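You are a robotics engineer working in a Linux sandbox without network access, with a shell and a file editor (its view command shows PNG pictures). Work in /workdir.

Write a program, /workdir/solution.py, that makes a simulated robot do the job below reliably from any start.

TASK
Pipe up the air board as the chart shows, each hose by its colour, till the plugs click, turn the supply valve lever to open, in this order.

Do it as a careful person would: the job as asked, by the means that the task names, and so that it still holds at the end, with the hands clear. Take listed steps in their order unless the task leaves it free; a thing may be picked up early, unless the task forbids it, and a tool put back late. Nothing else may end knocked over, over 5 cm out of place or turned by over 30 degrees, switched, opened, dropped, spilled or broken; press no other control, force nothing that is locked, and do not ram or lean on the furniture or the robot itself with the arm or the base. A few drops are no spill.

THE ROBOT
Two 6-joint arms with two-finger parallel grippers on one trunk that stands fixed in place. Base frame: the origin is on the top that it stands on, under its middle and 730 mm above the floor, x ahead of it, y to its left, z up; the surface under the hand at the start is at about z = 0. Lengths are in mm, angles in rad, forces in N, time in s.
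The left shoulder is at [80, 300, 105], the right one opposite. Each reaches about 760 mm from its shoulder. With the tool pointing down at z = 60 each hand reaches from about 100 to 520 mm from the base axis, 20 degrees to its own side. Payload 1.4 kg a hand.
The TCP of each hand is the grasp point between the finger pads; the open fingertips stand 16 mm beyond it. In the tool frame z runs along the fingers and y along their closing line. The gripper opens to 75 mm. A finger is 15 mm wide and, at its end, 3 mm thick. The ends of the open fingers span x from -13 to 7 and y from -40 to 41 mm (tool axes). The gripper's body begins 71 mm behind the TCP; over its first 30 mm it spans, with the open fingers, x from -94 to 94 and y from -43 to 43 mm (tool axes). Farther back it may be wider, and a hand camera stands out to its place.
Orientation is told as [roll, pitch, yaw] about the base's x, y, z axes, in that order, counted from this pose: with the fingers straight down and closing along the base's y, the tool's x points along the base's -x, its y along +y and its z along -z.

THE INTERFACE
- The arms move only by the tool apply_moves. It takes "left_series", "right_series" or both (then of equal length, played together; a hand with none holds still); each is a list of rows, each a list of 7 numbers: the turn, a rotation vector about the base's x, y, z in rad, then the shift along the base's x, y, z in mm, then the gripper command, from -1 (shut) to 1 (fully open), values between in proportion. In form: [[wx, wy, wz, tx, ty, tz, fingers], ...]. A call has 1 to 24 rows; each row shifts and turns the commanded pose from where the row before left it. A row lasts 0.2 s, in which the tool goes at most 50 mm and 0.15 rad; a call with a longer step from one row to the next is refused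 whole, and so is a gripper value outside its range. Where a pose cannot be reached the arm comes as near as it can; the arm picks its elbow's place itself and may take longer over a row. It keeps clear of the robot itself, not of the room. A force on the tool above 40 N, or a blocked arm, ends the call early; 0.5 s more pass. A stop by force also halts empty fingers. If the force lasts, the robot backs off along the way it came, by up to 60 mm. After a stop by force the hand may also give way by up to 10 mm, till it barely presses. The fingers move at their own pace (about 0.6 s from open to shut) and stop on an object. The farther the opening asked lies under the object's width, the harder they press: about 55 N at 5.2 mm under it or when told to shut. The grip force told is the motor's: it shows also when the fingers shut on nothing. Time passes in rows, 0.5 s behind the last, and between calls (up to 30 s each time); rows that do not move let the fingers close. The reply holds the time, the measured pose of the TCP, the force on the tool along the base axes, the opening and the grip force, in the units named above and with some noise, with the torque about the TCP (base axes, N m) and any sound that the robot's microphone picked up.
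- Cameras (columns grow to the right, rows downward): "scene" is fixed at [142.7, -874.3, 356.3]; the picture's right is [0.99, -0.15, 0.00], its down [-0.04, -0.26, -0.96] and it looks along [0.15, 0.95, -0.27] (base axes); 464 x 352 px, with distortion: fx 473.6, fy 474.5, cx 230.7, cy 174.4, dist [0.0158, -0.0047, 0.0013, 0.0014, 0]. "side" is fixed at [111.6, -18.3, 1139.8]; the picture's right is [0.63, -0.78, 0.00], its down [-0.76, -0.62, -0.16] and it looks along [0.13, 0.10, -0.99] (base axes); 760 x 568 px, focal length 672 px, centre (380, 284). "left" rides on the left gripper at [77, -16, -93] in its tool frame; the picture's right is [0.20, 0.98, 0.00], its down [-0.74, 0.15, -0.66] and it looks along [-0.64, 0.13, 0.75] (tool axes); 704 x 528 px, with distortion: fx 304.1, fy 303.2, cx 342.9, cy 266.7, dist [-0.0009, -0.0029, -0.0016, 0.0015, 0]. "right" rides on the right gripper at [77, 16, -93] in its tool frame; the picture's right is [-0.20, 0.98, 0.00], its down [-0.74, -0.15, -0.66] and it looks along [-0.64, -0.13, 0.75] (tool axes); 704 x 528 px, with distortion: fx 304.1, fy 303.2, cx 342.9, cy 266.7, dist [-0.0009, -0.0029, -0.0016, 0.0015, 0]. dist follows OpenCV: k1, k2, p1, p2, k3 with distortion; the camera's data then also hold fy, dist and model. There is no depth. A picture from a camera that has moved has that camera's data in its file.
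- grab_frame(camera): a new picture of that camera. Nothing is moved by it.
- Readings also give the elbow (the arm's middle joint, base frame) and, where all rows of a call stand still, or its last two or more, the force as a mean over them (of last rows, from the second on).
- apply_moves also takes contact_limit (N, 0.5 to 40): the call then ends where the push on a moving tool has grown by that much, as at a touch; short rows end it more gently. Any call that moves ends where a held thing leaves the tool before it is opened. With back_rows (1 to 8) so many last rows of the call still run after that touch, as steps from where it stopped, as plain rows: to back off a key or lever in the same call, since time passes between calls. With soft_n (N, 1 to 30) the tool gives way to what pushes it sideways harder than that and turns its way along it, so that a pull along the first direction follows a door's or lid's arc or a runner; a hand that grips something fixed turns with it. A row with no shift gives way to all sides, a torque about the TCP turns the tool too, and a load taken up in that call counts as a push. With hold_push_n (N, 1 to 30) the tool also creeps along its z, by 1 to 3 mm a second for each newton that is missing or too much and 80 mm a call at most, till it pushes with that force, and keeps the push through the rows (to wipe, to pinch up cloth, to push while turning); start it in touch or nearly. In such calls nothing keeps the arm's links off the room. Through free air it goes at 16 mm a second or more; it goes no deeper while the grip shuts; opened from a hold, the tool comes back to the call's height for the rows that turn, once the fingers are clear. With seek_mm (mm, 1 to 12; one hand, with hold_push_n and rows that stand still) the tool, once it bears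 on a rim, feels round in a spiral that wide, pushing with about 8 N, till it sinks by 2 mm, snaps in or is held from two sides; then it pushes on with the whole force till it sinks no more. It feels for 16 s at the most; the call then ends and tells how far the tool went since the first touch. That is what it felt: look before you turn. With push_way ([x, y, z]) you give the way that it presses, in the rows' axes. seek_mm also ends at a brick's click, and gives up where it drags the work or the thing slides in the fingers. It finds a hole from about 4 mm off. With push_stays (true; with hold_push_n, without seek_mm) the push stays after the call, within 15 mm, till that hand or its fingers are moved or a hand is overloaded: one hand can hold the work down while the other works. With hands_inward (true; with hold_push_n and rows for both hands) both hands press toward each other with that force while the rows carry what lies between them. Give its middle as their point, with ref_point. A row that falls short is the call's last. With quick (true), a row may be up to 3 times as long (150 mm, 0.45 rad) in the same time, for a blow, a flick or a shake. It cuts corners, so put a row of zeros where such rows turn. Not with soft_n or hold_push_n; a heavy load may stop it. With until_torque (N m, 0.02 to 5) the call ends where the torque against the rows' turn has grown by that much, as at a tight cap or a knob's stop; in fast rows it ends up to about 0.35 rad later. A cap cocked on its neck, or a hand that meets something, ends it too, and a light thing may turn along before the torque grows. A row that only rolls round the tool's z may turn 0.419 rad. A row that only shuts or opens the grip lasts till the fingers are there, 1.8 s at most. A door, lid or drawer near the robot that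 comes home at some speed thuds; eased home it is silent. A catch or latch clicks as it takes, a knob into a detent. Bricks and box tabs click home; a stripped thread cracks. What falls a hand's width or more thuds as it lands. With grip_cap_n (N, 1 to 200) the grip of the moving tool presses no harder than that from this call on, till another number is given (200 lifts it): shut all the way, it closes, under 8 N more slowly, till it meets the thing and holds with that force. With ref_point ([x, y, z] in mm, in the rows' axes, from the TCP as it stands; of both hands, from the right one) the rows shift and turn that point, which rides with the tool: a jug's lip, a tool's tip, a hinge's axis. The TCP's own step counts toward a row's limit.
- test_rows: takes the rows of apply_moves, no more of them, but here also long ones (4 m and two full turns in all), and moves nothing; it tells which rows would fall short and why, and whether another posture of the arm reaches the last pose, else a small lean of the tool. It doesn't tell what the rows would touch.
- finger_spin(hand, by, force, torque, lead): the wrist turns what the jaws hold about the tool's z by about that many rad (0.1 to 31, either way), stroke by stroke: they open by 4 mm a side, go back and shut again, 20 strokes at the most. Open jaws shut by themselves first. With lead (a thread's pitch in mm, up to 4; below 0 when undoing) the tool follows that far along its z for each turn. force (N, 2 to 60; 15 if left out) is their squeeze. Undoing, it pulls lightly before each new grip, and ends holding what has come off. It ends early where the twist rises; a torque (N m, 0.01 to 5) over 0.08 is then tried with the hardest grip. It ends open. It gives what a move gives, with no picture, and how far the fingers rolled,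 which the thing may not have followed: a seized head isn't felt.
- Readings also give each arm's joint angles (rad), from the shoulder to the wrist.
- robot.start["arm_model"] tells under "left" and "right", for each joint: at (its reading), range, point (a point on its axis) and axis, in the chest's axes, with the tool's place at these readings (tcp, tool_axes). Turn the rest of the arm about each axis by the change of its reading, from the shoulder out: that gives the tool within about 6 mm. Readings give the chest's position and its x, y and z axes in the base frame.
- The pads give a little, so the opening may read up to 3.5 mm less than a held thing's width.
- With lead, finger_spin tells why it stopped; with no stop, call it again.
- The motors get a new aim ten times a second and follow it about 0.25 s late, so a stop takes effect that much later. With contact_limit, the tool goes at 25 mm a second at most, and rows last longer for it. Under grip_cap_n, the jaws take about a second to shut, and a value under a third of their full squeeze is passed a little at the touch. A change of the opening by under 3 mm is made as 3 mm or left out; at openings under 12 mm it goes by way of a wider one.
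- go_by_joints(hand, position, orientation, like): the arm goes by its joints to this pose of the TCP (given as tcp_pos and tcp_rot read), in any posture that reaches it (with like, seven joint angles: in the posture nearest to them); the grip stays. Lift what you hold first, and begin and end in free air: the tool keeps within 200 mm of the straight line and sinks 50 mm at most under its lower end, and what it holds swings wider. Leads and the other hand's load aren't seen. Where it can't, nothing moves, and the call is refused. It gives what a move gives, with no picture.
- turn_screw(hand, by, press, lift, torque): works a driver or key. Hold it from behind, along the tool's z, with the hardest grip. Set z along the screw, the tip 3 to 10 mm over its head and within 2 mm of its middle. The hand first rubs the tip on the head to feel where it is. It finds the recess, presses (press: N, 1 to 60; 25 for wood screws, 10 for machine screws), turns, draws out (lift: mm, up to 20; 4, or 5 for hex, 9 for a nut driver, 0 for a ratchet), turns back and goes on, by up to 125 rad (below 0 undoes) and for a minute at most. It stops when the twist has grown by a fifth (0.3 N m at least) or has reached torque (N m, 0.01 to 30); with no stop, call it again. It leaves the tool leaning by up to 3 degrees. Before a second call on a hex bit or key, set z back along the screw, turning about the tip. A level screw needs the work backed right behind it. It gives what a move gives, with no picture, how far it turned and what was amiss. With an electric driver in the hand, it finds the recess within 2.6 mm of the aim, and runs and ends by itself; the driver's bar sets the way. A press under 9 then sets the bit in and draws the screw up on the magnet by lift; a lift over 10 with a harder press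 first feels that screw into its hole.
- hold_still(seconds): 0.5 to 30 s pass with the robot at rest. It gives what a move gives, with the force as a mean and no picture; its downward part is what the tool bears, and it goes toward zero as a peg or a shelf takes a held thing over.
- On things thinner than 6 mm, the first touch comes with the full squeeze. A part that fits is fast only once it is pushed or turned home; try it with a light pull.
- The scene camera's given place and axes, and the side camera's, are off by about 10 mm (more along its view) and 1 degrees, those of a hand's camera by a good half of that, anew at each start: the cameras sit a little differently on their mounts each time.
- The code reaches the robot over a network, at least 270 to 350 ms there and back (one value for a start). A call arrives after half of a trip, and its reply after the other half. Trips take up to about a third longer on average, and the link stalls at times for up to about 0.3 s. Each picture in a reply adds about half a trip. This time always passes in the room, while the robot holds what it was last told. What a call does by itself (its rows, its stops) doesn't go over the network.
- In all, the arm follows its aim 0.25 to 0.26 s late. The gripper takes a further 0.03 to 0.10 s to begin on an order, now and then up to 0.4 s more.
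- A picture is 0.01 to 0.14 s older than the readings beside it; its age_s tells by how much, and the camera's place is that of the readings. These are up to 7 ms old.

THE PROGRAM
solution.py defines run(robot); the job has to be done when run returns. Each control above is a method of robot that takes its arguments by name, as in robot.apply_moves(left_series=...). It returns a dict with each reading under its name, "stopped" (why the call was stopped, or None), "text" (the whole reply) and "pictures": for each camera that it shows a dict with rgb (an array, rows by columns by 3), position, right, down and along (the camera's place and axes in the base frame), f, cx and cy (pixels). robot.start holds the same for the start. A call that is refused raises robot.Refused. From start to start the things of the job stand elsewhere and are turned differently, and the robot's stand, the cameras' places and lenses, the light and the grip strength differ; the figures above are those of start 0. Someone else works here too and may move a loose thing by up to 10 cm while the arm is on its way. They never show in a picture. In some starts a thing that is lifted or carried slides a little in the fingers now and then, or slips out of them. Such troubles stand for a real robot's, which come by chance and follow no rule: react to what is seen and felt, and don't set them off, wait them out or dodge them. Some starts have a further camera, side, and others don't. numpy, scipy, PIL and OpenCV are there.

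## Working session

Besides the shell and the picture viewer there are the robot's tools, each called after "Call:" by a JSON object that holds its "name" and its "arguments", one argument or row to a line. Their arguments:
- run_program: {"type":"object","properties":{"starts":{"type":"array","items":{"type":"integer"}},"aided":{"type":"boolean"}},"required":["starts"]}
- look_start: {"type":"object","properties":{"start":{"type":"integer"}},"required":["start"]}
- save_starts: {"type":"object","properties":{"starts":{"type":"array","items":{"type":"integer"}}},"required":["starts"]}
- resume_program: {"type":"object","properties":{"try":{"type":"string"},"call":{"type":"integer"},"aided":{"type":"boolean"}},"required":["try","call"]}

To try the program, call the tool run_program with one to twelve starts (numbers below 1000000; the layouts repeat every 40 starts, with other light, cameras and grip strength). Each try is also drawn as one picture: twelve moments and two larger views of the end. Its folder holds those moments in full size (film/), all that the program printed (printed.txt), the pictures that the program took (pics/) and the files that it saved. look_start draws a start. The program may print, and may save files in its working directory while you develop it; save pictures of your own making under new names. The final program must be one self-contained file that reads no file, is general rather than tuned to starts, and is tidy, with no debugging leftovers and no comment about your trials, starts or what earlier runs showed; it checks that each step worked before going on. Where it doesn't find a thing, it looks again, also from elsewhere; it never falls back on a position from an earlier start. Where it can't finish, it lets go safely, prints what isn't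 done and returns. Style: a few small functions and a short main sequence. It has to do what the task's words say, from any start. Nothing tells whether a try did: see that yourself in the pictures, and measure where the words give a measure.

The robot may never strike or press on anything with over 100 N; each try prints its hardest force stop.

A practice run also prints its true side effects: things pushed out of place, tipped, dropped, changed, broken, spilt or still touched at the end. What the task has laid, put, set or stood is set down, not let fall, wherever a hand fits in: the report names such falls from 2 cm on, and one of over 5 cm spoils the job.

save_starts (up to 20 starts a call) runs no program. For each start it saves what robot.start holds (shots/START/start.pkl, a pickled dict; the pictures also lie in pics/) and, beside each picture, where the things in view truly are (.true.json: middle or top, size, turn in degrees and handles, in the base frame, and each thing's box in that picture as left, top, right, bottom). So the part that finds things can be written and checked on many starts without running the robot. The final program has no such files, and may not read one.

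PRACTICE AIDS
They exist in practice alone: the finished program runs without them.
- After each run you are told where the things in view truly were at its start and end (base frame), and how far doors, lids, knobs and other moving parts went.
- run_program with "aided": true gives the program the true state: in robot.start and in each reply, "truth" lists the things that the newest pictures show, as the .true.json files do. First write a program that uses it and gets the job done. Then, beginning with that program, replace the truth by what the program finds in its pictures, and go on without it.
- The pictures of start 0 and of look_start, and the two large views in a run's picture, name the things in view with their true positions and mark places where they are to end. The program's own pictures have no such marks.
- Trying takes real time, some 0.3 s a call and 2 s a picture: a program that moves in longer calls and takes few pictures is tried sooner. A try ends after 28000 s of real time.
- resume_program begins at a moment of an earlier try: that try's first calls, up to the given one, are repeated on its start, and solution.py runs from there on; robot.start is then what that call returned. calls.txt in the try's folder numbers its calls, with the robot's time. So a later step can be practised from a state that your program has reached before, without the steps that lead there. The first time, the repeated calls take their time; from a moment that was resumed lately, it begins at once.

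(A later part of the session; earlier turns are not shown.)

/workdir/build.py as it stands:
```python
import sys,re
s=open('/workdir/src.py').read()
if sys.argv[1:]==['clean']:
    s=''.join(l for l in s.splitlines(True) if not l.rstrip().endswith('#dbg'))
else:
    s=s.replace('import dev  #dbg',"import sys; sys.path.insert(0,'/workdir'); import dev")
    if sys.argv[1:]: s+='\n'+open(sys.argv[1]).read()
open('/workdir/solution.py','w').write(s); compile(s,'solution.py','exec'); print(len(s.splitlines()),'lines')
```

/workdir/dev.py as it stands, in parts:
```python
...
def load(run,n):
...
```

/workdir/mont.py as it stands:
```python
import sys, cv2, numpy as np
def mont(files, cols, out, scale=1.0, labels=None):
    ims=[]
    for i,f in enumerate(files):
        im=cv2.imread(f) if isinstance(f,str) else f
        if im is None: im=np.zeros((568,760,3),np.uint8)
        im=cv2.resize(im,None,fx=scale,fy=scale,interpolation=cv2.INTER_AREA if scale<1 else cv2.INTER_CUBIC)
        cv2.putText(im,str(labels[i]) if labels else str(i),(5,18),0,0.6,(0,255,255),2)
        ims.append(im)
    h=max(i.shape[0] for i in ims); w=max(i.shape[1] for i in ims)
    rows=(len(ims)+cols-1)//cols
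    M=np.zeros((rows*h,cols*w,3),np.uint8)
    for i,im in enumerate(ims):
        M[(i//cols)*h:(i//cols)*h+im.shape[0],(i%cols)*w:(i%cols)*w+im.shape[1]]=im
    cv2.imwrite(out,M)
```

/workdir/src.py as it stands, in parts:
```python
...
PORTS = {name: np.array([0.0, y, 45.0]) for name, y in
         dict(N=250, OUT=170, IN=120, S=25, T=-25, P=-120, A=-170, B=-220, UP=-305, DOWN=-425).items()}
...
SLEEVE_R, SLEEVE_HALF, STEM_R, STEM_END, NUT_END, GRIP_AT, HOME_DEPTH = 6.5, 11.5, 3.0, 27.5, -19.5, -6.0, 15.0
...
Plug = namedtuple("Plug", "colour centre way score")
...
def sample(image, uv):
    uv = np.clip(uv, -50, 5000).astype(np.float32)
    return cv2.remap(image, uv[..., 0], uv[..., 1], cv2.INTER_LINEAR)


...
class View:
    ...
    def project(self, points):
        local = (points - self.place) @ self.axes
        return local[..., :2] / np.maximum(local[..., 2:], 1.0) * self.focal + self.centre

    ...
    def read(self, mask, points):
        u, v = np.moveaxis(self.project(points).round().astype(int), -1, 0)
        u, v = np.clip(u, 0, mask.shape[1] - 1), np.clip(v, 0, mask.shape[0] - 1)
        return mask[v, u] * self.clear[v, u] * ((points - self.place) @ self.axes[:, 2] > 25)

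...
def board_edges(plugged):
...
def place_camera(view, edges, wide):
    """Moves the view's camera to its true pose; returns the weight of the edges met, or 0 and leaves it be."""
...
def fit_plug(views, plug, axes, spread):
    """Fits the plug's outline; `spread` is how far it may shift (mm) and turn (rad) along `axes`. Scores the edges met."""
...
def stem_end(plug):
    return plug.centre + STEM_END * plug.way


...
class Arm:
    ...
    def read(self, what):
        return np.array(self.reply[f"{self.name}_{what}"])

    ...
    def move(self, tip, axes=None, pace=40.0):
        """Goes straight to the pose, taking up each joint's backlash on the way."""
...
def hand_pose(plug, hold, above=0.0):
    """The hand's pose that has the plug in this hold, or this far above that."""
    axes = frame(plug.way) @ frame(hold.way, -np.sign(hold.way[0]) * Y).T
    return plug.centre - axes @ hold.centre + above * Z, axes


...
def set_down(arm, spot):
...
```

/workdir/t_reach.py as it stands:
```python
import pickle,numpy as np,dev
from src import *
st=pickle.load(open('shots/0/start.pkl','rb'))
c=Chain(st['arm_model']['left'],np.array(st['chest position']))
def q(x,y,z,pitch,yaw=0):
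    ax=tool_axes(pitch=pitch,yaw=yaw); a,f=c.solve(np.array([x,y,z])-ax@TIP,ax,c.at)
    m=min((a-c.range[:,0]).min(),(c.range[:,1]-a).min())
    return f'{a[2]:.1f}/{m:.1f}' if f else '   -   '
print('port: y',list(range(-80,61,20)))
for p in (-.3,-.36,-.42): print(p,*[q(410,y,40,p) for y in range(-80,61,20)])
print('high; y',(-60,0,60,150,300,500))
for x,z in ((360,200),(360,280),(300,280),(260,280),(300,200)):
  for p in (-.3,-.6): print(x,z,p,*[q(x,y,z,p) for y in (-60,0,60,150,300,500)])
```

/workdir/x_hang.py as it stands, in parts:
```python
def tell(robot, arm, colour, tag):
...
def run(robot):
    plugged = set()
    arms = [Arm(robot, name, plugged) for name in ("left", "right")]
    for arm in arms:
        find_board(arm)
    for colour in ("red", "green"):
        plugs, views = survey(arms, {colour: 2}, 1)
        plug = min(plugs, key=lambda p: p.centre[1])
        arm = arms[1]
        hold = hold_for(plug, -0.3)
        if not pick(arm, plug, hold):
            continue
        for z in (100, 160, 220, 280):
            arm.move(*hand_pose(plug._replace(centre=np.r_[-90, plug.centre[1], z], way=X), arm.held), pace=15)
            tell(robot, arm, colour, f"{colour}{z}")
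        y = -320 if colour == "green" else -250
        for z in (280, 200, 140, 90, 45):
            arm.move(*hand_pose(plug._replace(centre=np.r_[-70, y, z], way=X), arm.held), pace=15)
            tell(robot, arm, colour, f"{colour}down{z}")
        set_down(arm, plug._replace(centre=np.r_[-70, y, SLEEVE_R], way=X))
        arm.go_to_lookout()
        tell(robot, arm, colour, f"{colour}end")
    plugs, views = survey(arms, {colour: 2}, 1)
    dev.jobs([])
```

View /workdir/v/a.png

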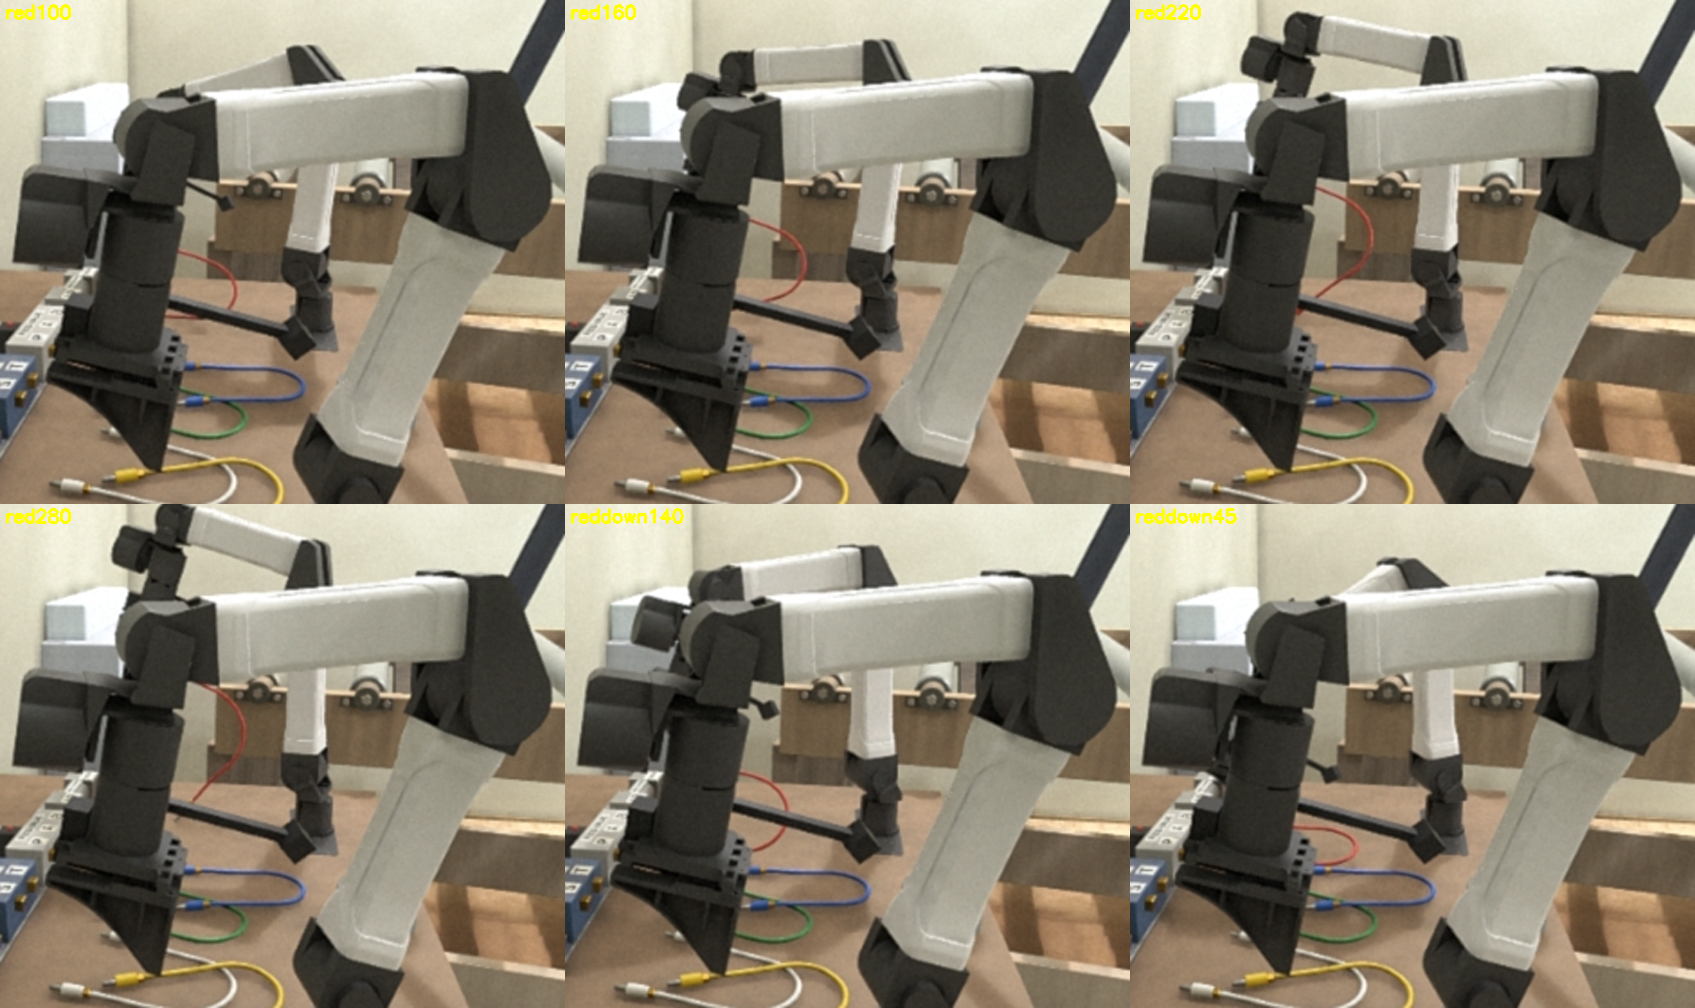

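```bash
cd /workdir && cat >> t_reach.py <<'EOF'
print()
for x,z,p in ((340,200,-.8),(340,300,-1.1),(340,380,-1.3),(380,380,-1.3),(300,380,-1.3),(340,380,-1.5),(340,440,-1.4)):
  print(x,z,p,*[q(x,y,z,p) for y in (-120,-60,0,60,150,300,500,580)],' yaw60:',*[q(x,y,z,p,1.0) for y in (0,150,300,500)])
EOF
python t_reach.py | tail -7; python - <<'EOF'
s=open('/workdir/x_hang.py').read()
a=s.index("        for z in (100, 160"); b=s.index("        set_down(")
s=s[:a]+'''        def at(x, y, z, tilt):
            return hand_pose(plug._replace(centre=np.r_[x, y, z], way=X * np.cos(tilt) + Z * np.sin(tilt)), arm.held)
        for z, tilt in ((100, 0), (200, 0.45), (300, 0.8), (380, 1.0)):
            arm.move(*at(-90, plug.centre[1], z, tilt), pace=15)
            tell(robot, arm, colour, f"{colour}{z}")
        y = -320 if colour == "green" else -450
        for z, tilt in ((380, 1.0), (300, 0.8), (250, 0.6), (200, 0.45), (150, 0.2), (100, 0), (45, 0)):
            arm.move(*at(-70, y, z, tilt), pace=15)
            tell(robot, arm, colour, f"{colour}down{z}")
'''+s[b:]
open('/workdir/x_hang.py','w').write(s)
EOF
python build.py x_hang.py
```

```text
340 200 -0.8    -    1.0/0.3 1.4/0.5 1.6/0.5 1.9/0.6 2.0/0.7 1.7/0.6 1.5/0.5  yaw60:    -    1.2/-0.3 1.7/0.2 1.8/0.7
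340 300 -1.1    -    0.8/0.2 1.2/0.4 1.5/0.5 1.7/0.6 1.9/0.7 1.6/0.6 1.3/0.5  yaw60:    -       -    1.3/-0.2 1.7/0.8
340 380 -1.3    -    0.4/0.2 1.0/0.4 1.3/0.5 1.5/0.7 1.7/0.7 1.4/0.6 1.1/0.4  yaw60:    -       -    0.8/-0.8 1.6/0.8
380 380 -1.3    -    0.4/0.4 1.0/0.5 1.3/0.6 1.5/0.8 1.7/0.8 1.4/0.7 1.1/0.5  yaw60:    -       -    0.7/-0.5 1.5/0.8
300 380 -1.3    -       -    0.9/0.2 1.2/0.4 1.5/0.5 1.7/0.6 1.4/0.4 1.1/0.3  yaw60:    -       -    1.0/-1.1 1.6/0.8
340 380 -1.5 0.9/0.2 1.3/0.2 1.5/0.3 1.7/0.4 1.9/0.6 2.0/0.7 1.8/0.4 1.6/0.3  yaw60:    -       -    1.1/-1.3 1.9/0.8
340 440 -1.4    -       -    0.7/0.3 1.1/0.4 1.3/0.6 1.5/0.7 1.2/0.5 0.9/0.4  yaw60:    -       -       -    1.4/0.8
1078 lines
```

Call:
{"name": "run_program", "arguments": {
  "starts": [0,7],
  "aided": true
}}

```text
start 0: the program ran to its end; ended at 184 s after 140 calls; force stops 0; side effects: none; picture: runs/022_start0/film.png
truly, at the start (base frame, mm): yellow air hose middle [176.0, 254.0, 5.0]; yellow hose plug middle [288.0, 287.0, 7.0], turned -98.0 degrees; yellow hose plug middle [263.0, 182.0, 7.0], turned -103.0 degrees; white air hose middle [279.0, 204.0, 4.0]; white hose plug middle [374.0, 265.0, 7.0], turned -84.0 degrees; white hose plug middle [385.0, 166.0, 7.0], turned -83.0 degrees; green air hose middle [267.0, 16.0, 4.0]; green hose plug middle [361.0, 76.0, 7.0], turned -85.0 degrees; green hose plug middle [373.0, -24.0, 7.0], turned -84.0 degrees; blue air hose middle [186.0, 4.0, 8.0]; blue hose plug middle [294.0, -2.0, 7.0], turned -120.0 degrees; blue hose plug middle [258.0, -82.0, 7.0], turned -115.0 degrees; red air hose middle [244.0, -99.0, 4.0]; red hose plug middle [356.0, -116.0, 7.0], turned -125.0 degrees; red hose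 plug middle [299.0, -198.0, 7.0], turned -125.0 degrees; supply valve lever middle [516.0, 83.0, 81.0], turned to 0.0 degrees (shut 0.0, open 90.0)
truly, at the end (base frame, mm): yellow air hose middle [176.0, 254.0, 5.0]; yellow hose plug middle [288.0, 287.0, 7.0], turned -98.0 degrees; yellow hose plug middle [263.0, 182.0, 7.0], turned -103.0 degrees; white air hose middle [279.0, 204.0, 4.0]; white hose plug middle [374.0, 265.0, 7.0], turned -84.0 degrees; white hose plug middle [385.0, 166.0, 7.0], turned -83.0 degrees; green air hose middle [248.0, -152.0, 7.0]; green hose plug middle [333.0, -76.0, 7.0], turned -76.0 degrees; green hose plug middle [360.0, -190.0, 7.0], turned -85.0 degrees; blue air hose middle [271.0, -10.0, 4.0]; blue hose plug middle [380.0, -44.0, 7.0], turned -134.0 degrees; blue hose plug middle [302.0, -122.0, 7.0], turned -138.0 degrees; red air hose middle [248.0, -282.0, 4.0]; red hose plug middle [335.0, -213.0, 7.0], turned -81.0 degrees; red hose plug middle [360.0, -323.0, 7.0], turned -87.0 degrees; supply valve lever middle [516.0, 83.0, 81.0], turned to 0.0 degrees (shut 0.0, open 90.0)
truly, parts that move: supply valve lever turns from 0 (shut) to 90 (open) degrees: 0 at the start, 0 to 0 on the way, 0 at the end

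start 7: the program ran to its end; ended at 177 s after 138 calls; force stops 0; side effects: none; picture: runs/022_start7/film.png
truly, at the start (base frame, mm): yellow air hose middle [182.0, 197.0, 6.0]; yellow hose plug middle [262.0, 271.0, 7.0], turned -74.0 degrees; yellow hose plug middle [292.0, 191.0, 7.0], turned -68.0 degrees; white air hose middle [232.0, 182.0, 4.0]; white hose plug middle [345.0, 218.0, 7.0], turned -98.0 degrees; white hose plug middle [315.0, 103.0, 7.0], turned -106.0 degrees; green air hose middle [224.0, 35.0, 4.0]; green hose plug middle [335.0, 49.0, 7.0], turned -109.0 degrees; green hose plug middle [303.0, -45.0, 7.0], turned -109.0 degrees; blue air hose middle [145.0, -64.0, 5.0]; blue hose plug middle [234.0, 9.0, 7.0], turned -77.0 degrees; blue hose plug middle [255.0, -98.0, 7.0], turned -81.0 degrees; red air hose middle [273.0, -307.0, 4.0]; red hose plug middle [384.0, -291.0, 7.0], turned -109.0 degrees; red hose plug middle [353.0, -386.0, 7.0], turned -108.0 degrees; supply valve lever middle [516.0, 33.0, 81.0], turned to 0.0 degrees (shut 0.0, open 90.0)
truly, at the end (base frame, mm): yellow air hose middle [182.0, 197.0, 6.0]; yellow hose plug middle [262.0, 271.0, 7.0], turned -74.0 degrees; yellow hose plug middle [292.0, 191.0, 7.0], turned -68.0 degrees; white air hose middle [232.0, 182.0, 4.0]; white hose plug middle [345.0, 218.0, 7.0], turned -98.0 degrees; white hose plug middle [315.0, 103.0, 7.0], turned -106.0 degrees; green air hose middle [246.0, -202.0, 4.0]; green hose plug middle [330.0, -127.0, 7.0], turned -75.0 degrees; green hose plug middle [360.0, -238.0, 7.0], turned -83.0 degrees; blue air hose middle [201.0, -30.0, 4.0]; blue hose plug middle [317.0, -14.0, 7.0], turned -108.0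 degrees; blue hose plug middle [271.0, -122.0, 7.0], turned -115.0 degrees; red air hose middle [248.0, -332.0, 4.0]; red hose plug middle [333.0, -262.0, 7.0], turned -79.0 degrees; red hose plug middle [361.0, -370.0, 7.0], turned -85.0 degrees; supply valve lever middle [516.0, 33.0, 81.0], turned to 0.0 degrees (shut 0.0, open 90.0)
truly, parts that move: supply valve lever turns from 0 (shut) to 90 (open) degrees: 0 at the start, 0 to 0 on the way, 0 at the end
```

```bash
cd /workdir && grep NOTE runs/022_start7/trace.txt | tail -n +3 | sed 's/NOTE //; s/real.*//; s/  */ /g; s/\.0//g' | sed "s/'[rg]', //g; s/\] \[[^]]*\] \[/] [/" | cut -c1-120; python - <<'EOF'
import cv2
from mont import mont
tags=['red300','red380','green200','green300','green380','greendown380','greendown250','greendown150']
ims=[cv2.resize(cv2.imread(f'runs/022_start0/h_{t}_scene.png')[0:300,150:464],None,fx=1.4,fy=1.4,interpolation=cv2.INTER_CUBIC) for t in tags]
mont(ims,4,'v/a.png',1,tags)
EOF
```

```text
red100 [ -94 -465 93] [((-85, -465, 99), 0), ((-70, -371, 7), 4)] 
red200 [ -90 -466 190] [((-85, -466, 197), 0), ((-70, -370, 8), 39)] 
red300 [ -86 -467 288] [((-91, -368, 15), 116), ((-85, -465, 295), -1)] 
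red380 [ -82 -469 364] [((-125, -406, 34), 155), ((-122, -401, 36), 155), ((-84, -467, 370), -1)] 
reddown380 [ -64 -453 367] [((-111, -397, 36), 156), ((-105, -396, 37), 155), ((-67, -453, 374), -1)] 
reddown300 [ -73 -450 297] [((-106, -356, 16), 129), ((-72, -449, 304), 0)] 
reddown250 [ -73 -450 242] [((-104, -343, 12), 93), ((-71, -451, 249), 0)] 
reddown200 [ -74 -450 196] [((-101, -336, 8), 65), ((-70, -451, 203), 0)] 
reddown150 [ -77 -448 142] [((-100, -334, 7), 36), ((-70, -449, 149), 0)] 
reddown100 [ -78 -449 96] [((-99, -334, 7), 23), ((-69, -451, 103), -1)] 
reddown45 [ -74 -449 42] [((-96, -335, 7), 17), ((-64, -450, 48), 0)] 
redend [-190 -435 141] [((-95, -336, 7), 15), ((-67, -450, 7), 5)] 
green100 [ -97 -123 96] [((-89, -123, 101), 1), ((-85, -22, 7), 7)] 
green200 [ -92 -121 189] [((-89, -8, 7), 42), ((-86, -122, 195), 1)] 
green300 [ -89 -123 290] [((-112, -16, 13), 135), ((-86, -125, 296), 1), ((-86, -124, 296), 1)] 
green380 [ -88 -116 370] [((-142, -93, 23), 166), ((-87, -119, 376), 0)] 
greendown380 [ -69 -316 366] [((-122, -267, 30), 157), ((-117, -248, 36), 156), ((-73, -315, 369), 0)] 
greendown300 [ -73 -322 296] [((-114, -226, 16), 126), ((-75, -320, 299), 0)] 
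greendown250 [ -74 -322 244] [((-109, -209, 12), 94), ((-73, -319, 248), 0)] 
greendown200 [ -77 -321 191] [((-107, -202, 8), 61), ((-75, -318, 196), 0)] 
greendown150 [ -75 -320 145] [((-106, -200, 8), 40), ((-71, -317, 149), 0)] 
greendown100 [ -78 -320 99] [((-105, -201, 7), 29), ((-72, -316, 103), 0)] 
greendown45 [ -76 -320 39] [((-99, -205, 7), 18), ((-70, -317, 44), 1), ((-69, -317, 44), 1)] 
greenend [-188 -428 141] [((-98, -207, 7), 15), ((-68, -318, 7), 7)] 
```

View /workdir/v/a.png

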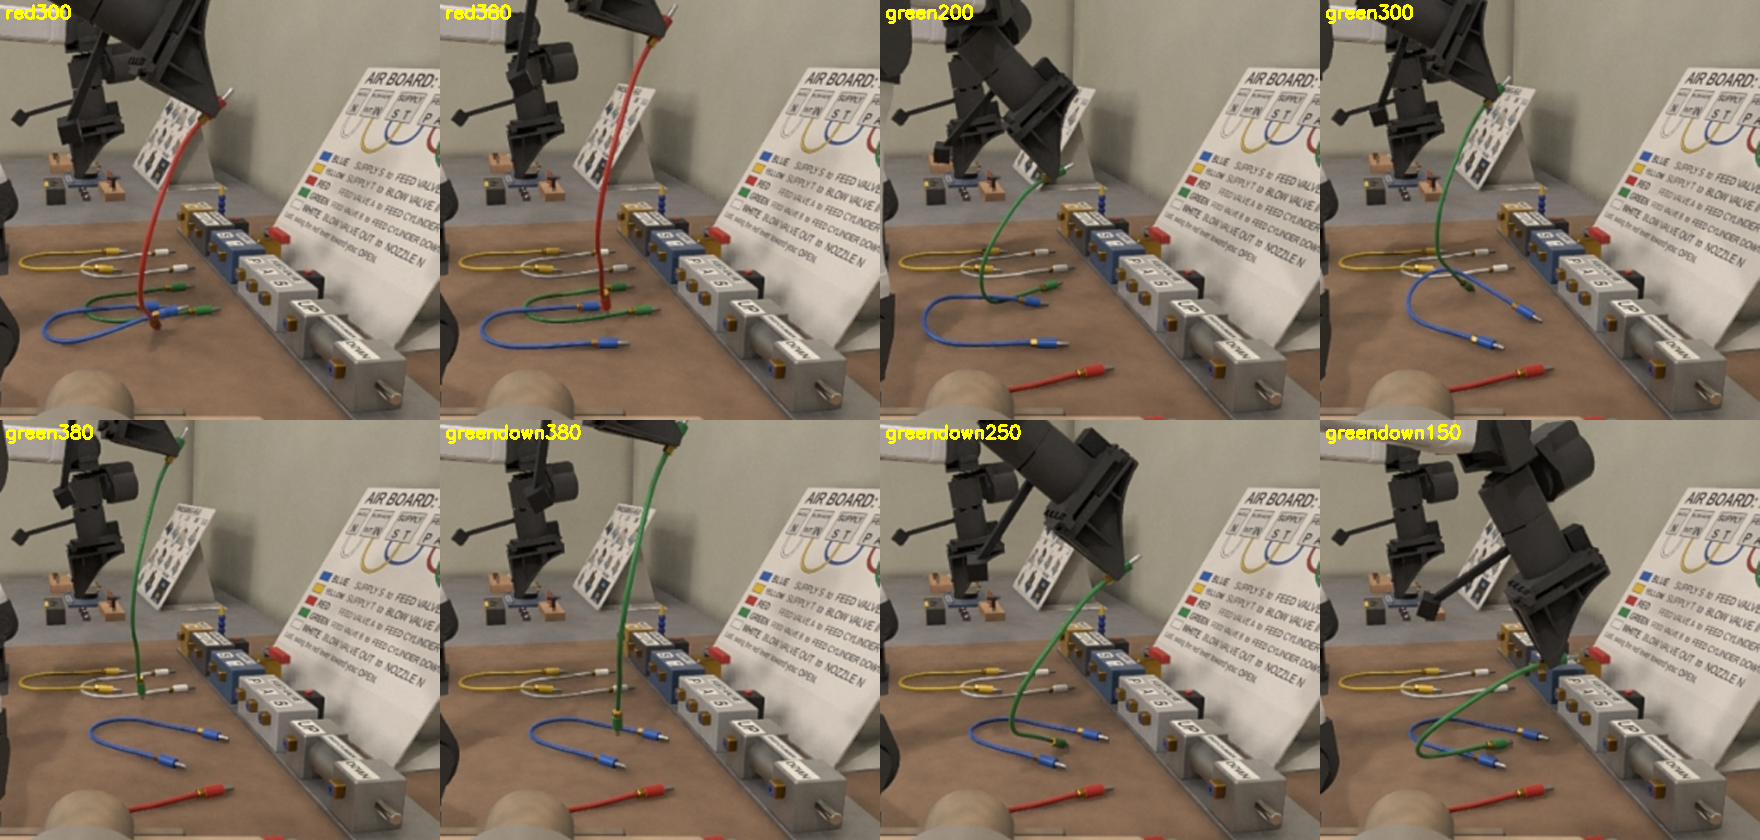

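```bash
cd /workdir && cat t_board.py; ls runs/020_start8/pics | head -20; grep -E "look [1-6] " runs/020_start8/trace.txt | cut -c1-150; grep -h -B3 "NOTE board" runs/020_start[0126]/trace.txt | grep look | cut -c1-60
```

```text
import json,pickle,time,dev,src,glob,numpy as np,cv2
from src import *
from PIL import Image
dev.QUIET[0]=True
def pic(f):
    d=json.load(open(f.replace('.png','.json'))); d['rgb']=np.array(Image.open(f).convert('RGB')); return d
s=pickle.load(open('shots/0/start.pkl','rb'))
class R: start=s
for name,k in (('left',4),('right',3)):
    a=Arm(R(),name,()); fs=sorted(glob.glob(f'runs/015_start0/pics/*_{name}.png'))[:k+1]; views=[View(pic(f)) for f in fs]; nominal=a.camera_place.copy()
    for i in range(2,k+1):
        a.camera_place=nominal.copy(); a.calibrate(views[:i+1]); v=View(pic(fs[i])); a.axes=v.axes@a.camera_axes.T; a.tip=v.place-a.axes@nominal; a.mount(v); axes,place=v.axes,v.place; E=board_edges(())
        def aim(o): v.axes,v.place=axes,place-o; return v
        t=time.time(); sc=[(round(float(rough_align(aim(np.array([428,y,0.])),E,46,np.radians((-4,0,4)),(0,)))),y) for y in range(-110,400,40)]
        met=place_camera(aim(np.array([428,130,0.])),E,True); print(name,i,a.camera_place,sorted(sc)[::-1][:5],'true guess',met,v.score,np.degrees(turn_of(v.axes@axes.T)),place-v.place,time.time()-t)
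000_left.json
000_left.png
000_right.json
000_right.png
000_scene.json
000_scene.png
000_side.json
000_side.png
002_left.json
002_left.png
004_left.json
004_left.png
005_left.json
005_left.png
009_right.json
009_right.png
012_right.json
012_right.png
013_right.json
013_right.png
    look 3 l placed [162.0 229.0] miss [ 0.6  2.1 -0.0] [-2.1  3.5 -2.6] tip [-121.9  101.0  126.7]
    look 6 r placed [129.0 193.0] miss [ 0.9 -0.0 -2.0] [-0.6 -2.0  0.6] tip [-125.2 -304.2  131.8]
    look 3 l placed [303.0 315.0] miss [-0.3  0.5 -0.4] [-0.
    look 6 r placed [226.0 263.0] miss [ 1.8 -4.4 -2.5] [ 5.
    look 3 l placed [297.0 318.0] miss [ 0.4  1.2 -2.2] [-1.
    look 6 r placed [222.0 248.0] miss [ 3.8 -0.9 -1.7] [0.7
    look 3 l placed [333.0 358.0] miss [ 2.9 -1.5  1.3] [ 1.
    look 6 r placed [265.0 290.0] miss [ 0.3 -2.2  2.3] [4.0
    look 4 l placed [415.0 464.0] miss [1.8 1.5 0.9] [ 0.5  
    look 7 r placed [207.0 240.0] miss [ 2.2 -1.8 -3.8] [ 1.
```

```bash
cd /workdir && cat > t_port.py <<'EOF'
import dev,src,sys,numpy as np
from src import *
dev.QUIET[0]=True
for run,n,port in (('020_start0',20,'N'),('020_start0',21,'N'),('020_start0',22,'N')):
    v=dev.load('runs/'+run,n); colour='white'
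    for depth in (15,11,7,3):
        p=fit_plug([v],Plug(colour,PORTS[port]+(depth-STEM_END)*X,X,0),np.eye(3),(3,0.7,0.5,0.1,0.03,0.06))
        pts=p.centre+np.array(list(product((-8,-4,0,4),(-4,0,4),(3,))))
        print(n,depth,stem_end(p),'%.2f'%p.score,'%.2f'%v.read(v.masks[colour],pts).mean(),sample(v.image,v.project(pts)[None])[0].mean(0)/v.white*100)
for n in (211,212,213,215):
    v=dev.load('runs/020_start6',n); E=board_edges(v.plugged)
    print(n,v.placed,v.place,place_camera(v,E,False),v.score,place_camera(v,E,True),v.score)
EOF
python t_port.py; grep -E "look (209|21[0-5]) " runs/020_start6/trace.txt | cut -c1-150; grep -c UNPL runs/020_start*/trace.txt
```

```text
20 15 [ 12.4 250.3  45.0] 0.87 0.08 [47.8 47.1 43.9]
20 11 [ 11.7 250.1  45.6] 0.89 0.17 [48.3 47.5 44.3]
20 7 [  8.4 250.3  45.2] 0.55 0.08 [46.6 44.9 40.1]
20 3 [  3.2 250.5  45.0] 0.60 0.08 [43.8 39.5 29.6]
21 15 [ 12.0 250.2  44.6] 0.97 1.00 [93.3 92.2 87.7]
21 11 [ 11.9 250.2  44.7] 0.97 1.00 [93.4 92.3 87.7]
21 7 [  6.7 250.2  45.0] 0.56 0.75 [85.9 81.3 70.0]
21 3 [  3.4 250.0  45.1] 0.58 0.50 [80.1 72.1 54.7]
22 15 [ 12.0 250.1  44.8] 1.00 1.00 [81.8 80.6 76.8]
22 11 [ 11.9 250.1  44.8] 1.00 1.00 [81.8 80.6 76.7]
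22 7 [  6.3 250.2  45.2] 0.52 0.67 [74.4 69.7 59.3]
22 3 [  3.3 250.3  45.0] 0.58 0.50 [71.0 63.3 47.5]
211 True [-155.8 -321.2   99.1] 127.6 (np.float64(127.6), np.float64(206.6)) 126.6 (np.float64(126.6), np.float64(206.6))
212 True [-150.0 -321.4  101.8] 126.79999999999998 (np.float64(126.79999999999998), np.float64(199.6)) 0 (np.float64(86.10000000000001), np.float64(198.8))
213 True [-149.4 -321.7  103.0] 125.79999999999998 (np.float64(125.79999999999998), np.float64(200.0)) 0 (np.float64(87.9), np.float64(198.8))
215 False [-143.6 -323.6   96.1] 0 (np.float64(115.39999999999998), np.float64(194.5)) 0 (np.float64(91.60000000000001), np.float64(207.8))
    look 209 l UNPLACED [39.0 85.0] tip [-228.2 -189.9   23.3]
    look 210 l placed [211.0 274.0] miss [-1.2  0.4 -0.3] [-3.9 -3.5  0.1] tip [ -80.3 -308.3  103.5]
    look 211 l placed [126.0 207.0] miss [ 0.1 -0.2  0.1] [1.2 0.4 0.7] tip [ -37.2 -303.9   36.1]
    look 212 l placed [123.0 200.0] miss [-0.0  0.2 -0.2] [-0.7 -0.2  0.3] tip [ -33.2 -303.9   35.7]
    look 213 l placed [126.0 200.0] miss [-0.1  0.1 -0.1] [-0.3 -0.2  0.2] tip [ -33.1 -303.8   36.0]
    look 214 l UNPLACED [ 70.0 205.0] tip [ -32.3 -304.5   34.1]
    look 215 l UNPLACED [114.0 194.0] tip [ -25.8 -305.8   31.9]
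runs/020_start0/trace.txt:20
runs/020_start1/trace.txt:1
runs/020_start2/trace.txt:0
runs/020_start6/trace.txt:84
runs/020_start7/trace.txt:1
runs/020_start8/trace.txt:53
```

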